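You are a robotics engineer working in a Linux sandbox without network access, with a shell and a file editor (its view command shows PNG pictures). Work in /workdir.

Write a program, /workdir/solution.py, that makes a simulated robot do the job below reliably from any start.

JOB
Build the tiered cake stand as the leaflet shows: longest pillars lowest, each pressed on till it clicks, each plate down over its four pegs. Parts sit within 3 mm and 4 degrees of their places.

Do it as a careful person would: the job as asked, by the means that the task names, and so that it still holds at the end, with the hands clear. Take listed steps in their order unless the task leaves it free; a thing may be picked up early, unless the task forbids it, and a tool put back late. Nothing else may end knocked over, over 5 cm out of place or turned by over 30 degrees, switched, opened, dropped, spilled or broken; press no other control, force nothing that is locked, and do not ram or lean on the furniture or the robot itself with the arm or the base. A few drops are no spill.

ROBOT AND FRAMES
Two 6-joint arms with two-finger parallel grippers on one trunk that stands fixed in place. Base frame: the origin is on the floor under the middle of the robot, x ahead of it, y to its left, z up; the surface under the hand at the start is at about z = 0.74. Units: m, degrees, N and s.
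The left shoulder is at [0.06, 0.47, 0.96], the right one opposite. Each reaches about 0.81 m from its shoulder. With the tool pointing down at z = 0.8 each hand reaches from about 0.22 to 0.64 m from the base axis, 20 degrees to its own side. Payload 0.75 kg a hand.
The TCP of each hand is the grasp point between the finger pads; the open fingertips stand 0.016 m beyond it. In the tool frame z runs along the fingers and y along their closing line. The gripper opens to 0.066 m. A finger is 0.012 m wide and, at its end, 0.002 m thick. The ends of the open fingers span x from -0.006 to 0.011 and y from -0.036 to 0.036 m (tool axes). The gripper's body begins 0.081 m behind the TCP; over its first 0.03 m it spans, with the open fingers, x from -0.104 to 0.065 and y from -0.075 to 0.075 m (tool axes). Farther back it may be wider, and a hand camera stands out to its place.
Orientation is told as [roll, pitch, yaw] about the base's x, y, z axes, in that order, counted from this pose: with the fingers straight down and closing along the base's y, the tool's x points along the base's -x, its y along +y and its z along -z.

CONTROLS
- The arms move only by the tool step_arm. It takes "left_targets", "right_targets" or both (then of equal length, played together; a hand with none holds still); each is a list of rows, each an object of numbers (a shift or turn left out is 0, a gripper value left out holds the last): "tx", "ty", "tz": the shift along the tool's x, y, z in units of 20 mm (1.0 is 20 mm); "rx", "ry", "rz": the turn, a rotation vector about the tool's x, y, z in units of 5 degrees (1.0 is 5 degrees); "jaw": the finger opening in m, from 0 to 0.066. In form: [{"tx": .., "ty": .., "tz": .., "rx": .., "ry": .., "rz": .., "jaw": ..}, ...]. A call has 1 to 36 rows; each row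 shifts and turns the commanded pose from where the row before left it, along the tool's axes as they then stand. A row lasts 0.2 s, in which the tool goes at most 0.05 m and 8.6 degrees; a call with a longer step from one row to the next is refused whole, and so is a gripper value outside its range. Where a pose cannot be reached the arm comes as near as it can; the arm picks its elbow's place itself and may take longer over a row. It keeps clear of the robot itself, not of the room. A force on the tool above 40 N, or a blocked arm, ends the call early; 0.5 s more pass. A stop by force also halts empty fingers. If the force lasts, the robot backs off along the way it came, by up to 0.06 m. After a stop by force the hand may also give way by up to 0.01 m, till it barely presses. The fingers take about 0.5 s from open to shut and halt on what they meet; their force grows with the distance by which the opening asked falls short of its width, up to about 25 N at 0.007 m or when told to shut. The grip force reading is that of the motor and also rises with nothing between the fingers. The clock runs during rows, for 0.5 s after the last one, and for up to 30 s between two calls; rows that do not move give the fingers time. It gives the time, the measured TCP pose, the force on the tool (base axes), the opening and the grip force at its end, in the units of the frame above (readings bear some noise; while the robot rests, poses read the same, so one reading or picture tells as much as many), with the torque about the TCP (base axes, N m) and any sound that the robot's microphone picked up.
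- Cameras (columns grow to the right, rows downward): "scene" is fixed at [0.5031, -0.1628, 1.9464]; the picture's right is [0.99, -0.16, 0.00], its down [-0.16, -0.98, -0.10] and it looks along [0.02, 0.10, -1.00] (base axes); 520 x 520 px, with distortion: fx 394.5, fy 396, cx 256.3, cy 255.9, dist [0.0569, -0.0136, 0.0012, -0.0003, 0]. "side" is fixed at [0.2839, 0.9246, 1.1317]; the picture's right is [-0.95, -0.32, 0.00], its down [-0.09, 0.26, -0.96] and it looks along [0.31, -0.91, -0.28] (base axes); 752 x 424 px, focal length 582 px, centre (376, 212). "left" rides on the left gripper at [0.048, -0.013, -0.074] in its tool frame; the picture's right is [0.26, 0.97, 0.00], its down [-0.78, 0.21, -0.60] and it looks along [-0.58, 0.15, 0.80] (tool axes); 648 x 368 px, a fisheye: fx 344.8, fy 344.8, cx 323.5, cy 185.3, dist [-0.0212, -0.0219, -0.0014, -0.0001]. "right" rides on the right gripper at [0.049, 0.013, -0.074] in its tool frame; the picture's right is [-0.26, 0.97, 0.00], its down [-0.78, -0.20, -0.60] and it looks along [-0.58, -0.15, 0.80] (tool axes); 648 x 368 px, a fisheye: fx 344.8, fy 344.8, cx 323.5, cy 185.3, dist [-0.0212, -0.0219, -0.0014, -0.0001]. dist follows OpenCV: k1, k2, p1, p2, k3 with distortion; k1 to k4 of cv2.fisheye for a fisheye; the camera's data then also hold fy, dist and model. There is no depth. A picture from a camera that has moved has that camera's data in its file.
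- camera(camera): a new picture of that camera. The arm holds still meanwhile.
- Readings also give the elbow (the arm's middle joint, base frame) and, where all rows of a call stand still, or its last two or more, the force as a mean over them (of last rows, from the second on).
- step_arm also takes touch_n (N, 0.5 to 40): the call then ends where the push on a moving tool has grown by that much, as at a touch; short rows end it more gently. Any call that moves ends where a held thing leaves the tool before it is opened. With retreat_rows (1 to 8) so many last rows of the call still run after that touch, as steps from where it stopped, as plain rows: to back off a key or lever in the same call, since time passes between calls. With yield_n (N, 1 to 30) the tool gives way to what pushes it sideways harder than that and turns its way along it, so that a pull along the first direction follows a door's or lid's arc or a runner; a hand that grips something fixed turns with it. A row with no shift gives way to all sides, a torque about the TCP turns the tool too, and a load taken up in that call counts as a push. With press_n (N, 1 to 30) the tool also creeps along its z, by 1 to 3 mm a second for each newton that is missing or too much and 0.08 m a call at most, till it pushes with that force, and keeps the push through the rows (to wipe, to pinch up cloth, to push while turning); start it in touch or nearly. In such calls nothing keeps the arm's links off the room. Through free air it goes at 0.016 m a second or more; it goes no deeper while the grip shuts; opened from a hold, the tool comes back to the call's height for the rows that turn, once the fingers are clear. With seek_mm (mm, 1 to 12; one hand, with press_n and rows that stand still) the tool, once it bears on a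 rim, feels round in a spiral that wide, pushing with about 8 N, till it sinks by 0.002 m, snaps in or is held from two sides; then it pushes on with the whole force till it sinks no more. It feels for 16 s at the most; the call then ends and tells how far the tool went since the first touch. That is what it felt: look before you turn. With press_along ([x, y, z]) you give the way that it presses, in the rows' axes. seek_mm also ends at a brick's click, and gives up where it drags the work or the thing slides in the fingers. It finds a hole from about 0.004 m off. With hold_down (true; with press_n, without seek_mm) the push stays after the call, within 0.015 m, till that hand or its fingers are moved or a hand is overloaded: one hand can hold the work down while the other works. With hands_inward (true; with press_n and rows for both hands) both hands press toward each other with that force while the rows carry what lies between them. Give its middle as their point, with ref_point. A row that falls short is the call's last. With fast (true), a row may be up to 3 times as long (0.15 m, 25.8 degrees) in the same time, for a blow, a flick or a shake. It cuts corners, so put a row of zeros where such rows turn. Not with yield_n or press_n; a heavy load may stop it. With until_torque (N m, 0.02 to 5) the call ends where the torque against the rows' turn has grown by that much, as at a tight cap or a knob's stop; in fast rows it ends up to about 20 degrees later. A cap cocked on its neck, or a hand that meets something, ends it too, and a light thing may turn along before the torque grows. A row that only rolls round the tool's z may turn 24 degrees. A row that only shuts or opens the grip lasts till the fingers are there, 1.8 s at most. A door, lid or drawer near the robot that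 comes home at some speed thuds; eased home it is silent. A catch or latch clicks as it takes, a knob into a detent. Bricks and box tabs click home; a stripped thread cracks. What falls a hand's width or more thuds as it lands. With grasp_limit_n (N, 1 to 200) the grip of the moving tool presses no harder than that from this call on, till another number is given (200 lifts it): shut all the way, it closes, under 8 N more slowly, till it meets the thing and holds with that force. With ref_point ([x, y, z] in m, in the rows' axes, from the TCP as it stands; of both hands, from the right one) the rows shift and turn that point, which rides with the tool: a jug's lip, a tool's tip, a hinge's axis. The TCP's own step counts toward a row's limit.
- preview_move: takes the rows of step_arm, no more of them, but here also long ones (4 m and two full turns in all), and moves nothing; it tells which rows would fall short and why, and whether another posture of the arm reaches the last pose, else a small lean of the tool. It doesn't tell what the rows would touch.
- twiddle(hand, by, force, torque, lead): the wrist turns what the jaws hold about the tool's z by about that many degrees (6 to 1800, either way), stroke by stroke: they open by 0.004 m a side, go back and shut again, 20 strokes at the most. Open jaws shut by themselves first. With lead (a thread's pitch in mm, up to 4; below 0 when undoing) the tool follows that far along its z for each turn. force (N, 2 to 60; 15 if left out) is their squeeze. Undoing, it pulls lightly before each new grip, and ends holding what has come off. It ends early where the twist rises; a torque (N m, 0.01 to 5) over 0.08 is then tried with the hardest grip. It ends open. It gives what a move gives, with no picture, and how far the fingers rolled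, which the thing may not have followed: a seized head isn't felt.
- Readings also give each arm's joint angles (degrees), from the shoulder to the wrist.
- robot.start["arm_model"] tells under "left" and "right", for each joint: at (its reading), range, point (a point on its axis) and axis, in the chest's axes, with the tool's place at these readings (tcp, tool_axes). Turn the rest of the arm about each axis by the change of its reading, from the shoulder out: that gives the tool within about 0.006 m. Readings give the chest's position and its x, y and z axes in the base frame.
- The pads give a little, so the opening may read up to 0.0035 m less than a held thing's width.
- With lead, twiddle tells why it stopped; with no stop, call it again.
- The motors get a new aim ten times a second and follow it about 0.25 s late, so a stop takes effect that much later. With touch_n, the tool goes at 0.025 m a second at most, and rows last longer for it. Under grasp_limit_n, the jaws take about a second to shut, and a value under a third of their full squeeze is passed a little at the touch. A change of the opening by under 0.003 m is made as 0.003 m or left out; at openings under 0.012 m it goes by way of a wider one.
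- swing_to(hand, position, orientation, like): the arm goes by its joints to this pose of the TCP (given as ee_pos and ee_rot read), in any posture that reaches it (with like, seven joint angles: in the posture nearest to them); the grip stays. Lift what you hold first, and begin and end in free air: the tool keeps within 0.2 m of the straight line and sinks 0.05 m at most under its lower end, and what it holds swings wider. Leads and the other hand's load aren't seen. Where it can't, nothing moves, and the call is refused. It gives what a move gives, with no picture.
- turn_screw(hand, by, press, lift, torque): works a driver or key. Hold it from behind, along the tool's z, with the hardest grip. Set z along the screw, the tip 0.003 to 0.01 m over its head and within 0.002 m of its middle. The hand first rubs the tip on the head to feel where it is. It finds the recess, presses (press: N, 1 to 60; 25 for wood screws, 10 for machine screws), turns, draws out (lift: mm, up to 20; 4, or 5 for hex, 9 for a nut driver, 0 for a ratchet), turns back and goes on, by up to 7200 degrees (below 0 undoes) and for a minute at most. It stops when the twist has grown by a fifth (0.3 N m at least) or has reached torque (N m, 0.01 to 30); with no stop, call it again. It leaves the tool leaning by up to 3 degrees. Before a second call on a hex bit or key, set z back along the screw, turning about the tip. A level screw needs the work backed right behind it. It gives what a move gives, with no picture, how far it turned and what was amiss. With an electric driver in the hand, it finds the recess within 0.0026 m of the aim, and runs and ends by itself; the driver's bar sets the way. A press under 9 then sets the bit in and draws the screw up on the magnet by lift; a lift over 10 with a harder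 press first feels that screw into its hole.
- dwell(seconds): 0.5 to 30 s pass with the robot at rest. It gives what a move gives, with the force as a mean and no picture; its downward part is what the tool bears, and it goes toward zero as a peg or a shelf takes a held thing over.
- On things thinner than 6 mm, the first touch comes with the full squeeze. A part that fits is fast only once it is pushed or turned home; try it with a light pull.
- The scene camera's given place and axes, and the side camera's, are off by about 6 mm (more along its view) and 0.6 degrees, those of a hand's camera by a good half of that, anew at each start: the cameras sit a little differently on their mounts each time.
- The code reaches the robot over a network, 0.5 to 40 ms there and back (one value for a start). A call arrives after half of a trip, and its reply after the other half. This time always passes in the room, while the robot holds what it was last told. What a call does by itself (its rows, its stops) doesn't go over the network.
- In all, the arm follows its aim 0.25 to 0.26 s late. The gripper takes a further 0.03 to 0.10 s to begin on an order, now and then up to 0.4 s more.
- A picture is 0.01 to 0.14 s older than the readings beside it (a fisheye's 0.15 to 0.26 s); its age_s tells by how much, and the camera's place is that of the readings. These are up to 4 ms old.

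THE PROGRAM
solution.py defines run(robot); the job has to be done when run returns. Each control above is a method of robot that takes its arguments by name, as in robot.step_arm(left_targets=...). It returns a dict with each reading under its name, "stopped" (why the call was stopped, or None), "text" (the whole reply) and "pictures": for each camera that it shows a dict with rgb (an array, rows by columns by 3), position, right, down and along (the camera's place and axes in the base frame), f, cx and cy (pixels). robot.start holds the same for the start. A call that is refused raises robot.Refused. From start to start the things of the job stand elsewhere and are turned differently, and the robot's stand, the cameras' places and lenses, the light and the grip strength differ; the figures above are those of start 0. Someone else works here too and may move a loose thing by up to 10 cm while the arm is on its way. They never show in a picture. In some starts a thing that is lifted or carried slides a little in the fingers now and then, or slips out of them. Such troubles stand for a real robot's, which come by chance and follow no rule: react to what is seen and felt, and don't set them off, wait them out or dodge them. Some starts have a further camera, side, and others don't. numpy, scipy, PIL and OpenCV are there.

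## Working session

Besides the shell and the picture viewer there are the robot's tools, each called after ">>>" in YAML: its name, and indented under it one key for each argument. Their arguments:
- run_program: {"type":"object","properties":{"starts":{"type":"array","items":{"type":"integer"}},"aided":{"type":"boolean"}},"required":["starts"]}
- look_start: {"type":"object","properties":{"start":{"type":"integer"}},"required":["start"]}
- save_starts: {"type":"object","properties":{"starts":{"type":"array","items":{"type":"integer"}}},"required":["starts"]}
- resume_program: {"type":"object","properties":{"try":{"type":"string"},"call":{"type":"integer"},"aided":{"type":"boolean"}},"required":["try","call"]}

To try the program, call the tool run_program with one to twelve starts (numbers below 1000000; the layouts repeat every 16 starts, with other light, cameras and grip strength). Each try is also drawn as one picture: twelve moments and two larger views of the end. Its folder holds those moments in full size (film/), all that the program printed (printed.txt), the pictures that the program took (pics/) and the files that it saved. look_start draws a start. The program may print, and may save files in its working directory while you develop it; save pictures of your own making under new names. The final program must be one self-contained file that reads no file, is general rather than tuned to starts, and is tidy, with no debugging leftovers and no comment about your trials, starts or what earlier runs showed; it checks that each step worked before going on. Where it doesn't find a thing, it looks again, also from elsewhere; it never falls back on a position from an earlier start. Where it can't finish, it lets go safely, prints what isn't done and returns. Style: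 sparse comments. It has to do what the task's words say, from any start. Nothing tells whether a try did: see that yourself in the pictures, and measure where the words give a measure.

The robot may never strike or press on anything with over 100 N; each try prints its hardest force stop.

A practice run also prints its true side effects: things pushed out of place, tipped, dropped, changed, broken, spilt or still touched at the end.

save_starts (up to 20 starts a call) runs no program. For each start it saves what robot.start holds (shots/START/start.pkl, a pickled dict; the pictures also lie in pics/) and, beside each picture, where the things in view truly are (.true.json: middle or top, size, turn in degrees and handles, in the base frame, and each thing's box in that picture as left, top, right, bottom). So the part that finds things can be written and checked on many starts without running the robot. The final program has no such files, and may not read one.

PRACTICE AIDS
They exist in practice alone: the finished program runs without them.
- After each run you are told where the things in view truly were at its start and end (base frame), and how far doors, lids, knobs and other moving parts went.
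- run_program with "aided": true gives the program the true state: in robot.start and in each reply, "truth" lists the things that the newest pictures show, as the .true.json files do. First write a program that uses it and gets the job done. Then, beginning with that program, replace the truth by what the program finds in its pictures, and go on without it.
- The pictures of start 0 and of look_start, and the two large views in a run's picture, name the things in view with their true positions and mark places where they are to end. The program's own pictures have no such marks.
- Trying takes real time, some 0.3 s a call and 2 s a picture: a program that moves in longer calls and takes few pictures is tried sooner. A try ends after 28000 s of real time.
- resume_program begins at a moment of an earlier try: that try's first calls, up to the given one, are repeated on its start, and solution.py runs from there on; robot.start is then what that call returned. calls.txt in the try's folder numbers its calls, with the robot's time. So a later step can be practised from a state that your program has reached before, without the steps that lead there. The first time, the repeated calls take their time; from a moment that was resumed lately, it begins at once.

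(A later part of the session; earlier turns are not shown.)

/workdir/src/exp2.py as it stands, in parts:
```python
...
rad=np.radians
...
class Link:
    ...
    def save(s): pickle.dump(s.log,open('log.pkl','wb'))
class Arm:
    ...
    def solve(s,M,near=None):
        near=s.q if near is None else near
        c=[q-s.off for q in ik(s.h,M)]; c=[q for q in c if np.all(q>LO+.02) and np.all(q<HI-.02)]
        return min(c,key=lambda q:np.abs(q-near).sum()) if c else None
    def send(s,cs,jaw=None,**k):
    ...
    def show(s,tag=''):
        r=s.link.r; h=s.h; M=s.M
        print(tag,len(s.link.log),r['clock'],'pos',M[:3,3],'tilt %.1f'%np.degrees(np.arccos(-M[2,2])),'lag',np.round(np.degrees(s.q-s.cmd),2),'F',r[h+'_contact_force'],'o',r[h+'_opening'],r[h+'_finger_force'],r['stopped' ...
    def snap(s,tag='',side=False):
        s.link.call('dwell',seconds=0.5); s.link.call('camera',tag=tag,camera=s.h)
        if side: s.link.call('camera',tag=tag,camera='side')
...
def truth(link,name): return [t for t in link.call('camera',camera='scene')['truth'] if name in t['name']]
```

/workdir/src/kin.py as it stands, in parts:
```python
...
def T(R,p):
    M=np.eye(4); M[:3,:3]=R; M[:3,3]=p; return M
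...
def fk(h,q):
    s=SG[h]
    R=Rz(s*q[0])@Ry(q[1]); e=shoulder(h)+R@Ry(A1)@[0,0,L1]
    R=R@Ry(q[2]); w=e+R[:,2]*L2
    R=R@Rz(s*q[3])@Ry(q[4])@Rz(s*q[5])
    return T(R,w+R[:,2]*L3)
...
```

```bash
cd /workdir; ls; ls src runs; cat src/kin.py; cat src/camlib.py; cat src/exp2.py; cat src/e5.py
```

```text
pics
runs
shots
solution.py
src
start0
v
runs:
002_start10
003_start0
004_start4
005_start14
005_start9
006_start9
007_start9

src:
camlib.py
e2.py
e3.py
e4.py
e5.py
exp2.py
exp_common.py
kin.py
import numpy as np
from scipy.spatial.transform import Rotation as Rot
R0=np.diag([-1.,1,-1])
def rot(rpy): return Rot.from_euler('xyz',rpy,degrees=True).as_matrix()@R0
def rpy(R): return Rot.from_matrix(R@R0).as_euler('xyz',degrees=True)
def Rx(a): c,s=np.cos(a),np.sin(a); return np.array([[1,0,0],[0,c,-s],[0,s,c]])
def Ry(a): c,s=np.cos(a),np.sin(a); return np.array([[c,0,s],[0,1,0],[-s,0,c]])
def Rz(a): c,s=np.cos(a),np.sin(a); return np.array([[c,-s,0],[s,c,0],[0,0,1]])
def T(R,p):
    M=np.eye(4); M[:3,:3]=R; M[:3,3]=p; return M
L1,A1,L2,L3=0.30583,np.radians(11.21),0.3,0.19985
SG={'right':1,'left':-1}
def shoulder(h): return np.array([0.06,-0.47*SG[h],0.96])
def fk(h,q):
    s=SG[h]
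    R=Rz(s*q[0])@Ry(q[1]); e=shoulder(h)+R@Ry(A1)@[0,0,L1]
    R=R@Ry(q[2]); w=e+R[:,2]*L2
    R=R@Rz(s*q[3])@Ry(q[4])@Rz(s*q[5])
    return T(R,w+R[:,2]*L3)
LO=np.radians([-175,-104,2,-175,-105,-175]); HI=np.radians([175,70,178,175,126,175])
def ik(h,M):
    s=SG[h]; w=M[:3,3]-M[:3,2]*L3-shoulder(h)
    d=np.linalg.norm(w); c=(d*d-L1*L1-L2*L2)/(2*L1*L2)
    if abs(c)>1: return []
    b=np.arccos(c); yaw=np.arctan2(w[1],w[0])
    a=np.arctan2(np.hypot(w[0],w[1]),w[2])-np.arctan2(L2*np.sin(b),L1+L2*c)
    W=(Rz(yaw)@Ry(a+b)).T@M[:3,:3]
    out=[]
    for k in (1,-1):
        q4=np.arctan2(k*W[1,2],k*W[0,2]); q5=k*np.arccos(np.clip(W[2,2],-1,1)); q6=np.arctan2(k*W[2,1],-k*W[2,0])
        out.append(np.array([s*yaw,a-A1,b+A1,s*q4,q5,s*q6]))
    return out
def joints(r,h):
    q=np.radians(r[h+'_joint angles']); return q[[0,1,3,4,5,6]]
def pose(r,h): return T(rot(r[h+'_ee_rot']),r[h+'_ee_pos'])
import numpy as np, cv2
from scipy import ndimage as ndi
class Cam:
    def __init__(s,p):
        s.rgb=p['rgb']; s.f=np.array([p['f'],p.get('fy',p['f'])]); s.c=np.array([p['cx'],p['cy']],float)
        s.k=np.array(p.get('dist',[0]*5),float); s.fish=p.get('model')=='fisheye'
        R=np.array([p['right'],p['down'],p['along']],float).T; u,_,v=np.linalg.svd(R)
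        s.M=np.eye(4); s.M[:3,:3]=u@v; s.M[:3,3]=p['position']
    def pix(s,X):
        X=np.asarray(X,float); k=s.k
        if s.fish:
            r=np.hypot(X[...,0],X[...,1])+1e-12; t=np.arctan2(r,X[...,2]); tt=np.minimum(t,1.35)**2
            d=t*(1+tt*(k[0]+tt*(k[1]+tt*(k[2]+tt*k[3]))))
            return X[...,:2]*(d/r)[...,None]*s.f+s.c
        x=X[...,0]/X[...,2]; y=X[...,1]/X[...,2]; r=x*x+y*y; g=1+r*(k[0]+r*(k[1]+r*k[4]))
        return np.stack([x*g+2*k[2]*x*y+k[3]*(r+2*x*x),y*g+k[2]*(r+2*y*y)+2*k[3]*x*y],-1)*s.f+s.c
    def ray(s,uv):
        m=(np.asarray(uv,float)-s.c)/s.f; k=s.k
        if s.fish:
            d=np.linalg.norm(m,axis=-1)+1e-12; t=d.copy()
            for _ in range(8):
                tt=np.minimum(t,1.35)**2; t=d/(1+tt*(k[0]+tt*(k[1]+tt*(k[2]+tt*k[3]))))
            return np.concatenate([m*(np.sin(t)/d)[...,None],np.cos(t)[...,None]],-1)
        v=np.concatenate([m,np.ones_like(m[...,:1])],-1)
        for _ in range(6): v[...,:2]+=m-(s.pix(v)-s.c)/s.f
        return v/np.linalg.norm(v,axis=-1,keepdims=True)
    def proj(s,X,M=None):
        M=s.M if M is None else M
        return s.pix((np.asarray(X)-M[:3,3])@M[:3,:3])
    def onz(s,uv,z,M=None):
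        M=s.M if M is None else M
        d=s.ray(uv)@M[:3,:3].T
        return M[:3,3]+d*((z-M[2,3])/d[...,2])[...,None]
import time, pickle, os, glob
np.set_printoptions(precision=4,suppress=True,linewidth=200)
rad=np.radians
def tool(pos, az, tilt, spin=0):
    return T(Rz(rad(az))@Ry(-rad(tilt))@R0@Rz(rad(spin)), pos)
def ang(A,B): return Rot.from_matrix(A[:3,:3].T@B[:3,:3]).magnitude()
class Link:
    def __init__(s,robot): s.robot=robot; s.r=robot.start; s.log=[]; s.arms={}
    def call(s,name,tag='',**k):
        r=getattr(s.robot,name)(**k)
        if 'left_ee_pos' in r: s.r=r
        s.log.append(dict(name=name,tag=tag,args=k,r=r,last={a:b for a,b in s.r.items() if a!='pictures'},cmd={h:a.cmd.copy() for h,a in s.arms.items()}))
        extra=[l for l in r['text'].split('\n') if not l.startswith(('left','right','chest','clock','taken','truth'))]
        if extra: print('   #',len(s.log),extra)
        return r
    def save(s): pickle.dump(s.log,open('log.pkl','wb'))
class Arm:
    def __init__(s,link,h,off):
        s.link=link; s.h=h; s.off=off; link.arms[h]=s; s.cmd=s.q
        s.edge=rad([[-0.2,-0.25,-0.4,-0.1,-0.05,-0.1],[0.05,1.25,0.25,0.3,0.3,0.1]])
    @property
    def q(s):
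        q0=joints(s.link.r,s.h); c=ik(s.h,pose(s.link.r,s.h))
        return min(c,key=lambda q:np.abs(q-q0).sum()) if c else q0
    @property
    def M(s): return fk(s.h,s.q+s.off)
    def solve(s,M,near=None):
        near=s.q if near is None else near
        c=[q-s.off for q in ik(s.h,M)]; c=[q for q in c if np.all(q>LO+.02) and np.all(q<HI-.02)]
        return min(c,key=lambda q:np.abs(q-near).sum()) if c else None
    def send(s,cs,jaw=None,**k):
        rows=[]
        for c in cs:
            c0=s.cmd; n=1
            while True:
                Ms=[fk(s.h,c0+(c-c0)*i/n) for i in range(n+1)]
                if all(np.linalg.norm(a[:3,3]-b[:3,3])<0.04 and ang(a,b)<rad(8.3) for a,b in zip(Ms,Ms[1:])): break
                n+=1
            for a,b in zip(Ms,Ms[1:]):
                D=np.linalg.inv(a)@b
                row=dict(zip(('tx','ty','tz','rx','ry','rz'),map(float,[*D[:3,3]/0.02,*Rot.from_matrix(D[:3,:3]).as_rotvec(degrees=True)/5])))
                if jaw is not None: row['jaw']=jaw
                rows.append(row)
            s.cmd=c
        for i in range(0,len(rows),36): r=s.link.call('step_arm',**{s.h+'_targets':rows[i:i+36]},**k)
        return r
    def follow(s,qs,hold=0,**k):
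        q=s.q; lag=q-s.cmd; cs=[]; at=q.copy()
        for g in qs:
            e=g-at; up=e>rad(0.04); dn=e<-rad(0.04)
            far=np.abs(g-q)>rad(0.6)
            lag=np.where(up,np.where(far,s.edge[0],np.minimum(lag,s.edge[0])),np.where(dn,np.where(far,s.edge[1],np.maximum(lag,s.edge[1])),lag))
            at=np.where(up|dn,g,at); cs.append(at-lag)
        return s.send(cs+[cs[-1]]*hold,**k)
    def swing(s,g,**k):
        q=s.q; return s.follow([q+(g-q)*t for t in (0.9,0.97,1)],**k)
    def line(s,M,step=0.01,**k):
        A=s.M; v=Rot.from_matrix(A[:3,:3].T@M[:3,:3]).as_rotvec(); n=int(max(1,np.ceil(np.linalg.norm(M[:3,3]-A[:3,3])/step),np.ceil(np.linalg.norm(v)/rad(5))))
        qs=[s.q]
        for i in range(1,n+1): qs.append(s.solve(T(A[:3,:3]@Rot.from_rotvec(v*i/n).as_matrix(),A[:3,3]+(M[:3,3]-A[:3,3])*i/n),qs[-1]))
        return s.follow(qs[1:],**k)
    def trim(s,M,tol=0.0008,n=5):
        out=[]
        for i in range(n+1):
            e=s.M[:3,3]-M[:3,3]; out.append(np.round(e*1e3,1))
            if np.linalg.norm(e*[1,1,0.6])<tol or i==n: break
            s.follow([s.solve(M)])
        print('  trim',*out,'ang %.1f'%np.degrees(ang(s.M,M)))
    def show(s,tag=''):
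        r=s.link.r; h=s.h; M=s.M
        print(tag,len(s.link.log),r['clock'],'pos',M[:3,3],'tilt %.1f'%np.degrees(np.arccos(-M[2,2])),'lag',np.round(np.degrees(s.q-s.cmd),2),'F',r[h+'_contact_force'],'o',r[h+'_opening'],r[h+'_finger_force'],r['stopped'])
    def snap(s,tag='',side=False):
        s.link.call('dwell',seconds=0.5); s.link.call('camera',tag=tag,camera=s.h)
        if side: s.link.call('camera',tag=tag,camera='side')
def up(M,z): M=M.copy(); M[2,3]+=z; return M
def truth(link,name): return [t for t in link.call('camera',camera='scene')['truth'] if name in t['name']]
def run(robot):
    k=Link(robot); a=Arm(k,'right',rad([0.35,0.29,-0.29,-1.14,0.15,1.29])); b=Arm(k,'left',rad([-1.46,-0.16,-0.44,3.56,1.52,-1.05]))
    try:
        b.swing(rad([-5,0,70,0,100,0]))
        B=np.array([0.5117,-0.033,0.76]); yaw=-89+0.2
        pegs=[B+0.074*np.array([np.cos(t),np.sin(t),0]) for t in rad(yaw+45+90*np.arange(4))]
        pegs=sorted(pegs,key=lambda p:-np.linalg.norm(p-shoulder('right')))
        H=0.048
        G=tool([0.436,-0.23,0.748+H],-75,45,180); print([np.degrees(q) for q in ik('right',G)])
        P=tool(pegs[0]+[0,0,H],33,45,180); print([np.degrees(q) for q in ik('right',P)])
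        q=a.solve(up(G,0.16)); q1=a.q.copy(); q1[5]=q[5]; a.swing(q1); a.swing(q,jaw=0.045); a.show('above')
        a.line(up(G,0.06)); a.snap('pre',1)
        a.line(up(G,0.01),0.005); a.line(G,0.003); a.trim(G); a.snap('at',1)
        a.send([a.cmd]*3,jaw=0.0); a.show('closed'); a.snap('held',1)
        a.line(up(G,0.14)); a.show('lifted'); a.snap('held',1)
        a.swing(a.solve(up(P,0.14))); a.show('over')
        a.line(up(P,0.035)); a.line(up(P,0.018),0.003); a.trim(up(P,0.018)); a.snap('peg',1)
        print('calls',len(k.log))
        for z in (0.012,0.008,0.004,0.0):
            a.line(up(P,z),0.002); a.show('down %g'%z)
        a.snap('peg',1); print(truth(k,'long'))
        d=a.M[:3,:3].T@[0,0,-1]
        for n in (8,15,25):
            k.call('step_arm',right_targets=[{}]*10,press_n=n,press_along=list(d)); a.show('press %d'%n); a.snap('press',1)
        print(truth(k,'long'))
    finally: k.save()
```

```bash
cd /workdir; cat runs/007_start9/printed.txt | cut -c1-400; cat runs/007_start9/calls.txt | cut -c1-200; ls runs/007_start9/pics
```

```text
[array([ 47.9645,  48.594 ,  77.446 , -36.624 ,  83.9778, -43.0152]), array([ 47.9645,  48.594 ,  77.446 , 143.376 , -83.9778, 136.9848])]
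[array([  47.0847,   58.8374,   53.7127,  -23.8069,   25.2331, -148.1828]), array([ 47.0847,  58.8374,  53.7127, 156.1931, -25.2331,  31.8172])]
above 3 8.0 pos [ 0.4367 -0.228   0.9573] tilt 44.4 lag [ 0.08 -0.34 -0.11  0.54 -0.26 -0.18] F [-5.8, -5.6, -0.5] o 0.0449 0.2 None
  trim [1.1 1.3 1.2] [ 0.8  1.1 -0.3] [1.3 1.9 0.9] [0.3 0.6 0.4] ang 0.1
closed 16 20.4 pos [ 0.4364 -0.2297  0.7963] tilt 45.2 lag [ 0.07 -0.13 -0.75  0.5   0.12 -0.49] F [-1.2, -0.6, 2.0] o 0.0158 26.0 None
lifted 20 24.7 pos [ 0.4357 -0.2292  0.9356] tilt 44.6 lag [ 0.01  1.31  0.04  0.68 -0.03  0.15] F [1.6, 1.3, -3.7] o 0.0155 25.7 None
over 24 29.7 pos [0.5625 0.0216 0.9462] tilt 44.5 lag [ 0.16  0.38 -0.82 -0.04  1.24  0.07] F [-7.9, -6.6, -0.3] o 0.0155 26.4 None
  trim [0.2 0.2 0.6] ang 0.4
calls 29
down 0.012 30 36.5 pos [0.561  0.0201 0.8154] tilt 44.3 lag [-0.13  0.07 -0.8   0.85  0.65 -0.69] F [-1.7, -3.4, 2.2] o 0.0155 26.3 None
down 0.008 31 37.2 pos [0.5614 0.0203 0.8146] tilt 44.3 lag [ 0.11 -0.14 -1.09  1.15  1.07 -1.11] F [-0.5, -0.2, 2.4] o 0.0155 26.1 None
down 0.004 32 38.3 pos [0.5622 0.0199 0.811 ] tilt 44.8 lag [ 0.08 -0.34 -0.8   0.64  0.2  -0.46] F [6.1, 6.1, 1.4] o 0.0155 26.4 None
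down 0 33 39.2 pos [0.5627 0.0205 0.8081] tilt 44.8 lag [ 0.08 -0.35  0.14  0.9   0.48 -0.74] F [-8.5, -10.8, 3.6] o 0.0155 26.5 None
[{'name': 'long pillar', 'centre': [0.563, 0.02, 0.8], 'size': [0.025, 0.025, 0.082], 'yaw': 8.0, 'tilt': 1, 'foot_top_z': [0.759, 0.842]}, {'name': 'long pillar', 'centre': [0.426, -0.289, 0.789], 'size': [0.025, 0.025, 0.082], 'yaw': -100.0, 'tilt': 0, 'foot_top_z': [0.748, 0.83]}, {'name': 'long pillar', 'centre': [0.416, -0.348, 0.789], 'size': [0.025, 0.025, 0.082], 'yaw': -100.0, 'tilt': 0, 
press 8 38 42.8 pos [0.5674 0.0235 0.8075] tilt 46.1 lag [-0.02  0.66 -1.1  -0.1  -0.5   0.05] F [-6.1, -6.5, 9.7] o 0.0152 25.7 None
press 15 42 46.3 pos [0.5719 0.0263 0.8052] tilt 47.6 lag [-0.17  1.7  -1.98 -1.44 -2.12  1.05] F [-4.8, -5.0, 14.5] o 0.0139 26.0 None
press 25 46 49.9 pos [0.5757 0.031  0.8036] tilt 49.1 lag [-0.11  2.99 -3.48 -3.13 -3.24  2.74] F [-14.9, -15.8, 25.3] o 0.0132 25.7 None
[{'name': 'long pillar', 'centre': [0.571, 0.028, 0.799], 'size': [0.025, 0.025, 0.082], 'yaw': 8.0, 'tilt': 13, 'foot_top_z': [0.755, 0.843]}, {'name': 'long pillar', 'centre': [0.426, -0.289, 0.789], 'size': [0.025, 0.025, 0.082], 'yaw': -100.0, 'tilt': 0, 'foot_top_z': [0.748, 0.83]}, {'name': 'long pillar', 'centre': [0.416, -0.348, 0.789], 'size': [0.025, 0.025, 0.082], 'yaw': -100.0, 'tilt':
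1 2.8 s step_arm
2 6.1 s step_arm
3 8.0 s step_arm
4 10.7 s step_arm
5 11.8 s dwell
6 11.8 s camera
7 11.8 s camera
8 14.5 s step_arm
9 15.8 s step_arm
10 16.6 s step_arm
11 17.3 s step_arm
12 18.0 s step_arm
13 19.0 s dwell
14 19.0 s camera
15 19.0 s camera
16 20.4 s step_arm
17 21.4 s dwell
18 21.4 s camera
19 21.4 s camera
20 24.7 s step_arm
21 25.8 s dwell
22 25.8 s camera
23 25.8 s camera
24 29.7 s step_arm
25 32.4 s step_arm
26 34.2 s step_arm
27 35.2 s dwell
28 35.2 s camera
29 35.2 s camera
30 36.5 s step_arm
31 37.2 s step_arm
32 38.3 s step_arm
33 39.2 s step_arm
34 40.2 s dwell
35 40.2 s camera
36 40.2 s camera
37 40.2 s camera
38 42.8 s step_arm
39 43.8 s dwell
40 43.8 s camera
41 43.8 s camera
42 46.3 s step_arm
43 47.4 s dwell
44 47.4 s camera
45 47.4 s camera
46 49.9 s step_arm
47 50.9 s dwell
48 50.9 s camera
49 51.0 s camera
50 51.0 s camera
000_left.json
000_left.png
000_right.json
000_right.png
000_scene.json
000_scene.png
000_side.json
000_side.png
008_right.json
008_right.png
009_side.json
009_side.png
017_right.json
017_right.png
018_side.json
018_side.png
021_right.json
021_right.png
022_side.json
022_side.png
026_right.json
026_right.png
027_side.json
027_side.png
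033_right.json
033_right.png
034_side.json
034_side.png
041_right.json
041_right.png
042_side.json
042_side.png
043_scene.json
043_scene.png
046_right.json
046_right.png
047_side.json
047_side.png
051_right.json
051_right.png
052_side.json
052_side.png
055_right.json
055_right.png
056_side.json
056_side.png
057_scene.json
057_scene.png
```

```bash
cd /workdir; python3 -c "
import cv2,numpy as np
P='runs/007_start9/pics/'
ims=[cv2.imread(P+n+'_right.png') for n in ('017','021','033','041','046','055')]
cv2.imwrite('v/a.png',np.vstack([np.hstack(ims[i:i+2]) for i in (0,2,4)]))
ims=[cv2.imread(P+n+'_side.png') for n in ('034','042','047','056')]
cv2.imwrite('v/b.png',np.vstack([np.hstack(ims[i:i+2]) for i in (0,2)]))
import pickle
L=pickle.load(open('runs/007_start9/log.pkl','rb'))
for i in (32,37,41,45): print(L[i]['r']['text'][:1500]); print('---')
"
```

```text
clock: 39.2
left_ee_pos: [0.4309, 0.5055, 1.1706]
left_ee_rot: [-0.5, -10.8, 5.2]
left_contact_force: [2.2, -0.3, 0.9]
left_ft_torque: [0.01, 0.02, -0.03]
left_opening: 0.066
left_finger_force: 0.1
left_joint angles: [-5.8, -0.9, 0.0, 70.2, 0.6, 100.0, -0.5]
left_elbow: [0.1139, 0.476, 1.261]
right_ee_pos: [0.5641, 0.0183, 0.8093]
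right_ee_rot: [-0.3, 44.7, -146.9]
right_contact_force: [-8.5, -10.8, 3.6]
right_ft_torque: [0.01, 0.0, 0.09]
right_opening: 0.0155
right_finger_force: 26.5
right_joint angles: [46.7, 58.6, 0.0, 53.8, -22.2, 25.3, -150.1]
right_elbow: [0.2571, -0.261, 1.0661]
right joints allow a turn about the tool's z of: [320.0, -20.0]
chest position: [-0.0001, -0.0002, 0.9601]
chest axes: [[1.0, 0.0, 0.0001], [0.0, 1.0, 0.0001], [-0.0001, -0.0001, 1.0]]
---
clock: 42.8
left_ee_pos: [0.4308, 0.5055, 1.1708]
left_ee_rot: [-0.5, -10.8, 5.2]
left_contact_force: [1.8, -0.2, 1.4]
left_mean force: [1.51, 0.2, 0.35]
left_ft_torque: [0.03, -0.05, 0.04]
left_opening: 0.066
left_finger_force: 0.1
left_joint angles: [-5.8, -1.0, 0.0, 70.2, 0.6, 100.0, -0.5]
left_elbow: [0.1139, 0.476, 1.261]
right_ee_pos: [0.5689, 0.0213, 0.8087]
right_ee_rot: [-0.4, 46.0, -146.9]
right_contact_force: [-6.1, -6.5, 9.7]
right_mean force: [-6.86, -7.74, 8.03]
right_ft_torque: [-0.18, 0.07, -0.08]
right_opening: 0.0152
right_finger_force: 25.7
right_joint angles: [46.6, 59.5, 0.0, 52.7, -23.2, 24.2, -149.3]
right_elbow: [0.2581, -0.2599, 1.061]
right joints allow a turn about the tool's z of: [320.0, -20.0]
chest position: [-0.0002, -0.0002, 0.9601]
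chest axes: [[1.0, 0.0, 0.0002], [0.0, 1.0, 0.0001], [-0.0002, -0.0001, 1.0]]
---
clock: 46.3
left_ee_pos: [0.4307, 0.5055, 1.1709]
left_ee_rot: [-0.5, -10.8, 5.2]
left_contact_force: [1.1, 0.0, 0.6]
left_mean force: [1.38, -0.01, 0.4]
left_ft_torque: [-0.01, -0.03, 0.02]
left_opening: 0.066
left_finger_force: 0.2
left_joint angles: [-5.8, -1.0, 0.0, 70.2, 0.6, 100.0, -0.5]
left_elbow: [0.1139, 0.476, 1.261]
right_ee_pos: [0.5735, 0.024, 0.8064]
right_ee_rot: [-0.5, 47.5, -146.7]
right_contact_force: [-4.8, -5.0, 14.5]
right_mean force: [-5.42, -6.24, 13.32]
right_ft_torque: [-0.15, 0.07, -0.05]
right_opening: 0.0139
right_finger_force: 26.0
right_joint angles: [46.5, 60.6, 0.0, 51.7, -24.5, 22.7, -148.3]
right_elbow: [0.2598, -0.259, 1.0548]
right joints allow a turn about the tool's z of: [320.0, -30.0]
chest position: [-0.0002, -0.0002, 0.9601]
chest axes: [[1.0, 0.0, 0.0003], [0.0, 1.0, 0.0001], [-0.0003, -0.0001, 1.0]]
---
clock: 49.9
left_ee_pos: [0.4306, 0.5055, 1.1711]
left_ee_rot: [-0.5, -10.9, 5.2]
left_contact_force: [1.4, 0.6, -1.2]
left_mean force: [1.11, 0.18, 0.44]
left_ft_torque: [0.0, 0.01, -0.01]
left_opening: 0.066
left_finger_force: 0.1
left_joint angles: [-5.8, -1.0, 0.0, 70.2, 0.6, 100.0, -0.5]
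left_elbow: [0.1139, 0.475, 1.261]
right_ee_pos: [0.5774, 0.0286, 0.8048]
right_ee_rot: [-0.8, 49.0, -146.9]
right_contact_force: [-14.9, -15.8, 25.3]
right_mean force: [-10.66, -11.19, 22.42]
right_ft_torque: [-0.33, 0.2, -0.06]
right_opening: 0.0132
right_finger_force: 25.7
right_joint angles: [46.5, 61.8, 0.0, 50.4, -26.3, 21.5, -146.5]
right_elbow: [0.2609, -0.2579, 1.0491]
right joints allow a turn about the tool's z of: [320.0, -30.0]
chest position: [-0.0008, -0.0002, 0.9601]
chest axes: [[1.0, 0.0, 0.0007], [0.0, 1.0, 0.0003], [-0.0007, -0.0003, 1.0]]
---
```

View /workdir/v/a.png

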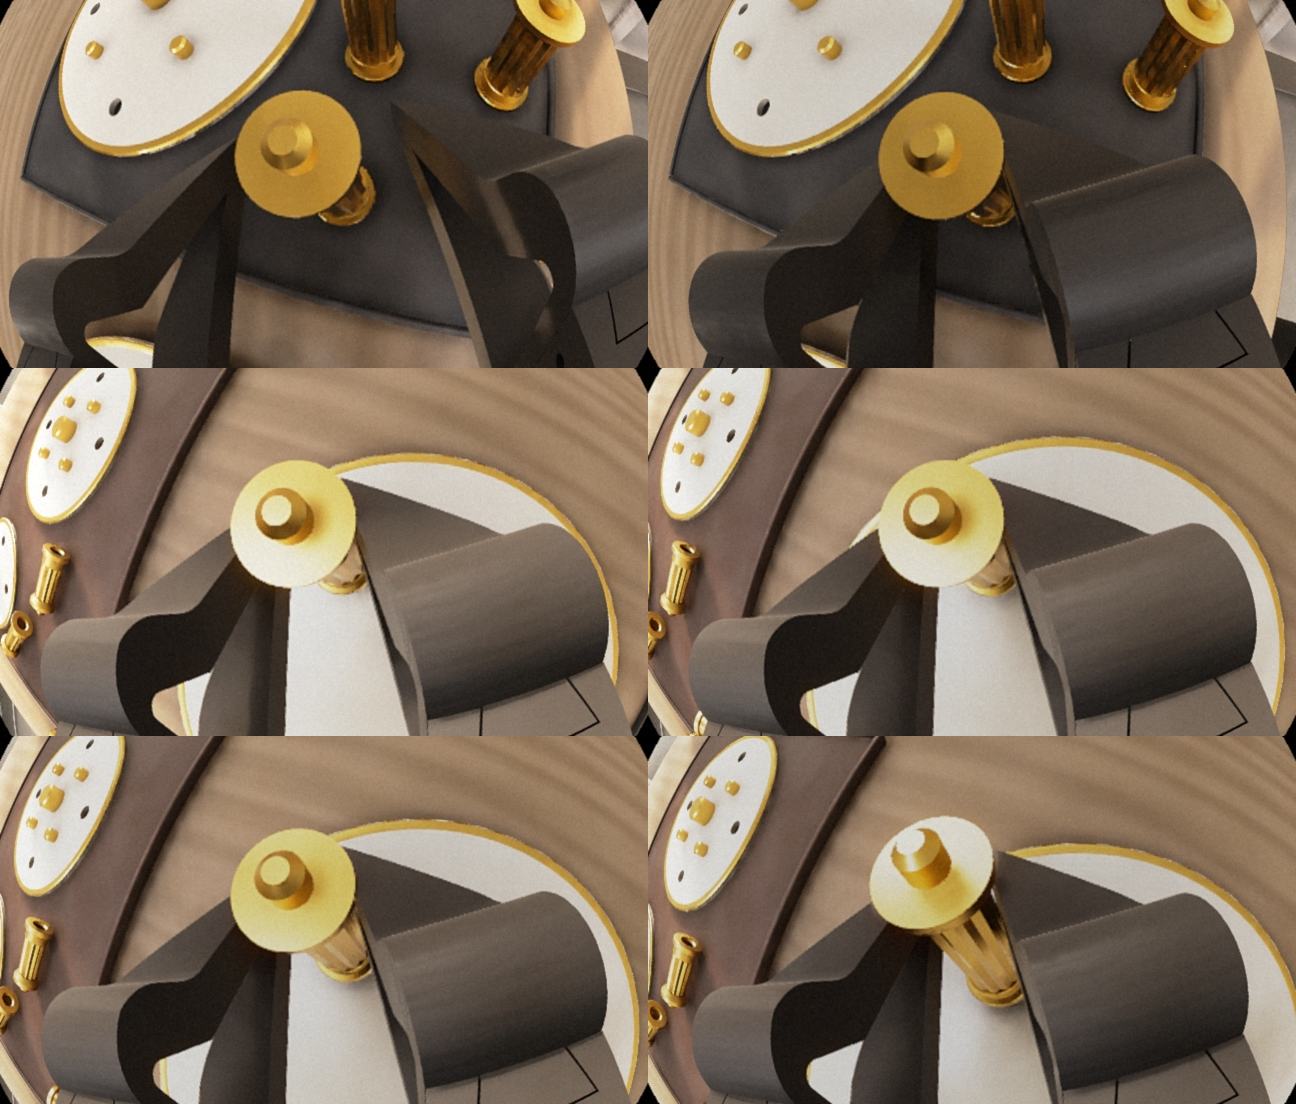

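View /workdir/v/b.png

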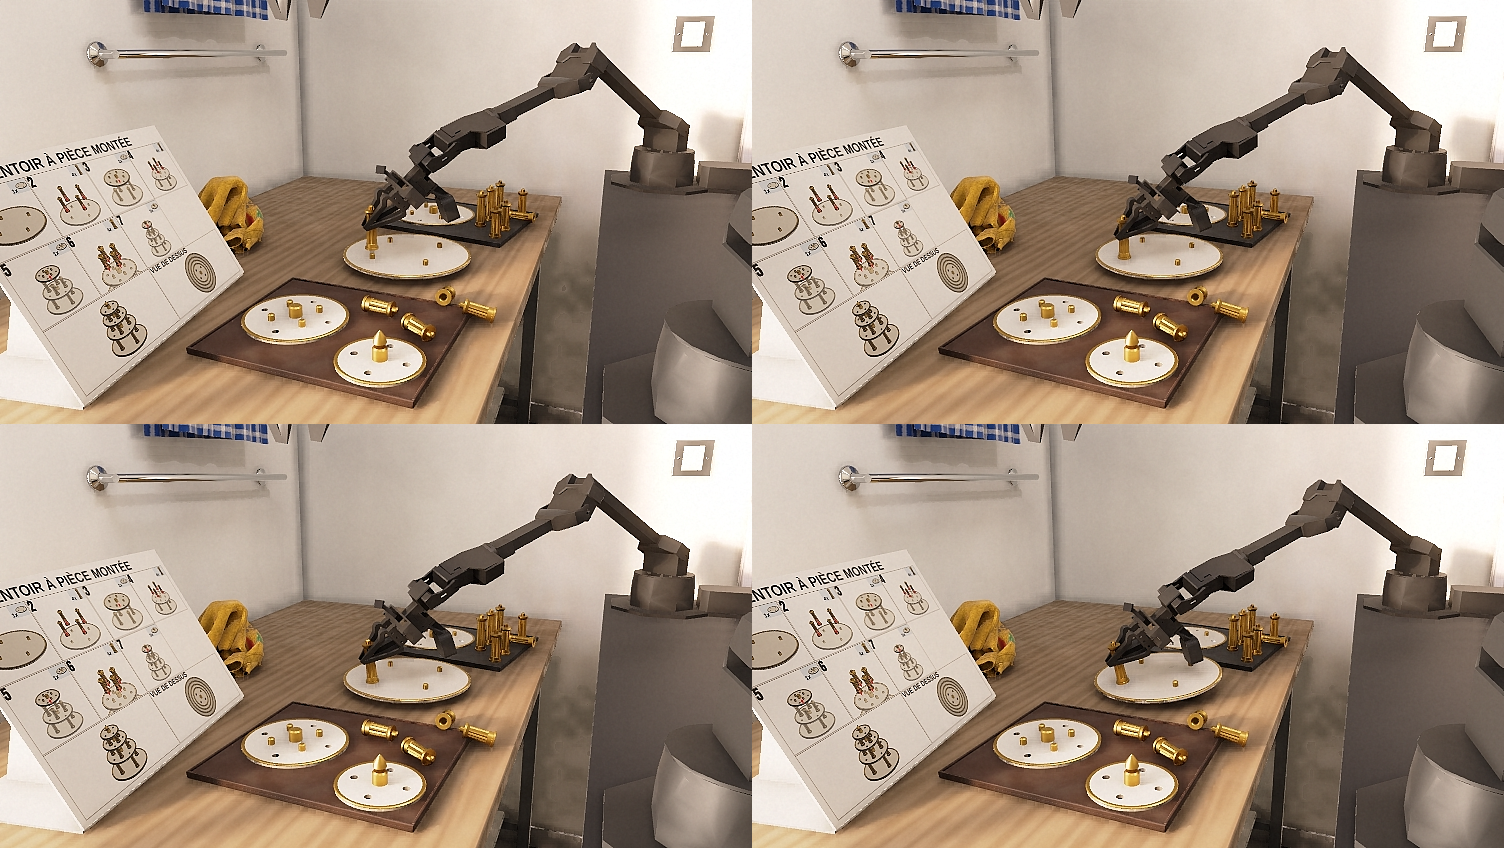

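```bash
cd /workdir; cat > src/e6.py <<'EOF'
KP=np.array([43,265,227,10,37,10.])
def jac(h,q):
    M=fk(h,q); J=np.zeros((6,6))
    for i in range(6):
        d=np.zeros(6); d[i]=1e-5; N=fk(h,q+d)
        J[:3,i]=(N[:3,3]-M[:3,3])/1e-5; J[3:,i]=Rot.from_matrix(N[:3,:3]@M[:3,:3].T).as_rotvec()/1e-5
    return J
def run(robot):
    k=Link(robot); a=Arm(k,'right',rad([0.35,0.29,-0.29,-1.14,0.15,1.29]))
    L=pickle.load(open('/workdir/runs/007_start9/log.pkl','rb')); a.cmd=L[33]['cmd']['right']
    try:
        a.show('start'); M0=a.M; c0=a.cmd.copy(); J=jac('right',a.q+a.off); fb=np.zeros(6)
        for F in (3,6,9,12,15,18,21,24,27,30,34):
            e=M0[:3,3]-a.M[:3,3]; e[2]=0
            fb+=0.7*np.linalg.solve(J,np.r_[e,0,0,0])
            c=c0+J.T@[0,0,-F,0,0,0]/KP+fb
            r=a.send([c,c,c]); a.show('F %d'%F); print('     mean',r.get('right_mean force'),r['right_ft_torque'],'d',(a.M[:3,3]-M0[:3,3])*1e3)
            if F in (15,24): print([(t['centre'],t['tilt'],t['foot_top_z']) for t in truth(k,'') if abs(t['centre'][1])<0.06 and t['centre'][0]<0.65])
            if 'click' in r['text']: print(r['text']); break
        a.snap('press',1)
        print([(t['centre'],t['tilt'],t['foot_top_z']) for t in truth(k,'') if abs(t['centre'][1])<0.06 and t['centre'][0]<0.65])
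        a.send([c0]*3); a.send([c0]*3,jaw=0.04); a.show('open'); a.snap('open',1)
        print([(t['centre'],t['tilt'],t['foot_top_z']) for t in truth(k,'') if abs(t['centre'][1])<0.06 and t['centre'][0]<0.65])
    finally: k.save()
EOF
cat src/kin.py src/exp2.py src/e6.py > solution.py
```

```text
(no output)
```

>>> resume_program:
  try: "007_start9"
  call: 34
  aided: true

```text
start 9: the program ran to its end; ended at 58 s after 23 calls; force stops 0; side effects: none; picture: runs/008_start9/film.png
truly, at the start (base frame, m): cake stand base middle [0.513, -0.032, 0.754], turned -89.0 degrees; large cake plate middle [0.55, -0.341, 0.759], turned -100.0 degrees; medium cake plate middle [0.58, 0.275, 0.759], turned -92.0 degrees; small cake plate middle [0.42, 0.346, 0.77], turned -92.0 degrees; long pillar middle [0.436, -0.23, 0.789], turned -100.0 degrees; long pillar middle [0.426, -0.289, 0.789], turned -100.0 degrees; long pillar middle [0.416, -0.348, 0.789], turned -100.0 degrees; long pillar middle [0.406, -0.408, 0.789], turned -100.0 degrees; medium pillar middle [0.38, -0.221, 0.782], turned -100.0 degrees; medium pillar middle [0.37, -0.28, 0.782], turned -100.0 degrees; medium pillar middle [0.351, -0.358, 0.76], turned -20.0 degrees; medium pillar middle [0.351, -0.398, 0.782], turned -100.0 degrees; short pillar middle [0.394, 0.262, 0.76], turned -122.0 degrees; short pillar middle [0.468, 0.216, 0.76], turned -100.0 degrees; short pillar middle [0.392, 0.13, 0.756], turned -134.0 degrees; short pillar middle [0.335, 0.169, 0.757], turned 133.0 degrees
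truly, at the end (base frame, m): cake stand base middle [0.517, -0.031, 0.754], turned -88.0 degrees; large cake plate middle [0.55, -0.341, 0.759], turned -100.0 degrees; medium cake plate middle [0.58, 0.275, 0.759], turned -92.0 degrees; small cake plate middle [0.42, 0.346, 0.77], turned -92.0 degrees; long pillar middle [0.565, 0.022, 0.799], turned 7.0 degrees; long pillar middle [0.426, -0.289, 0.789], turned -100.0 degrees; long pillar middle [0.416, -0.348, 0.789], turned -100.0 degrees; long pillar middle [0.406, -0.408, 0.789], turned -100.0 degrees; medium pillar middle [0.38, -0.221, 0.782], turned -99.0 degrees; medium pillar middle [0.37, -0.28, 0.782], turned -100.0 degrees; medium pillar middle [0.35, -0.361, 0.76], turned -101.0 degrees; medium pillar middle [0.351, -0.398, 0.782], turned -100.0 degrees; short pillar middle [0.394, 0.262, 0.76], turned -122.0 degrees; short pillar middle [0.468, 0.216, 0.76], turned -100.0 degrees; short pillar middle [0.392, 0.13, 0.756], turned -134.0 degrees; short pillar middle [0.335, 0.169, 0.757], turned 133.0 degrees
3] F [-6.1, -6.6, 10.5] o 0.0155 25.3 None
     mean [-6.15, -6.48, 9.76] [0.04, -0.11, 0.11] d [ 0.518  -0.0303 -0.3979]
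F 9 3 43.6 pos [0.5635 0.0205 0.8073] tilt 44.3 lag [ 0.02 -1.18 -1.95 -0.01 -0.1  -0.59] F [1.3, 1.6, 13.0] o 0.0155 26.2 None
     mean [0.33, 0.38, 12.75] [-0.04, 0.04, -0.06] d [ 0.6284  0.05   -0.6978]
   # 4 ['heard: snap']
F 12 4 44.7 pos [0.5632 0.0198 0.8063] tilt 44.2 lag [ 0.   -1.58 -2.23 -0.74 -0.62  0.22] F [4.9, 5.5, 14.4] o 0.0155 25.3 None
     mean [4.2, 4.27, 14.12] [0.17, -0.3, -0.03] d [ 0.3343 -0.646  -1.6892]
F 15 5 46.0 pos [0.5628 0.0196 0.8062] tilt 43.8 lag [-0.09 -2.05 -2.69 -0.36 -0.77 -0.9 ] F [6.3, 6.7, 16.4] o 0.0155 25.8 None
     mean [4.18, 4.0, 17.58] [0.16, -0.36, 0.08] d [-0.051  -0.8786 -1.803 ]
[([0.512, -0.033, 0.754], 0, [0.74, 0.768]), ([0.563, 0.02, 0.799], 1, [0.758, 0.84])]
F 18 7 47.2 pos [0.562  0.0189 0.8061] tilt 43.5 lag [-0.14 -2.77 -2.58 -0.63 -1.23 -1.15] F [2.6, 1.6, 20.0] o 0.0155 25.9 None
     mean [3.37, 2.66, 20.26] [0.2, -0.5, 0.07] d [-0.8361 -1.593  -1.9049]
F 21 8 48.3 pos [0.5616 0.0187 0.806 ] tilt 43.2 lag [-0.16 -3.54 -2.4  -1.05 -1.69 -1.3 ] F [2.5, 2.0, 20.9] o 0.0158 26.3 None
     mean [2.89, 1.87, 22.14] [0.11, -0.66, 0.14] d [-1.3197 -1.8152 -2.0046]
F 24 9 49.4 pos [0.5614 0.0185 0.8058] tilt 42.4 lag [-0.21 -4.09 -2.86 -0.78 -1.29 -1.76] F [0.0, -1.3, 25.6] o 0.0158 26.0 None
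     mean [0.62, -0.81, 24.24] [-0.05, -0.75, 0.1] d [-1.477  -1.9877 -2.2089]
[([0.512, -0.033, 0.754], 0, [0.74, 0.768]), ([0.562, 0.019, 0.799], 0, [0.758, 0.84])]
F 27 11 50.6 pos [0.5615 0.0185 0.8055] tilt 41.9 lag [-0.24 -4.68 -3.06 -1.02 -1.36 -1.95] F [2.0, 0.1, 30.4] o 0.0158 25.9 None
     mean [-2.11, -3.38, 29.62] [-0.37, -0.48, 0.05] d [-1.3501 -1.9369 -2.5107]
F 30 12 51.7 pos [0.5612 0.019  0.8051] tilt 41.8 lag [-0.22 -5.39 -2.87 -1.65 -1.96 -1.56] F [0.4, -1.4, 33.6] o 0.0158 25.6 None
     mean [0.06, -0.98, 32.31] [-0.38, -0.46, 0.07] d [-1.6424 -1.4575 -2.9115]
F 34 13 52.8 pos [0.5612 0.0189 0.8046] tilt 40.9 lag [-0.33 -5.99 -3.61 -1.07 -1.72 -2.54] F [-5.7, -7.9, 37.5] o 0.0158 26.1 None
     mean [-5.04, -7.32, 36.61] [-0.36, -0.66, 0.13] d [-1.7092 -1.5418 -3.4414]
[([0.512, -0.033, 0.754], 0, [0.74, 0.768]), ([0.562, 0.019, 0.799], 0, [0.758, 0.84])]
open 19 56.7 pos [0.561  0.0186 0.7878] tilt 43.1 lag [ 0.11  1.93 -1.16  1.26  1.26 -1.32] F [0.8, 0.0, -2.3] o 0.0403 0.0 None
[([0.517, -0.031, 0.754], 0, [0.74, 0.768]), ([0.565, 0.022, 0.799], 0, [0.758, 0.84])]
```

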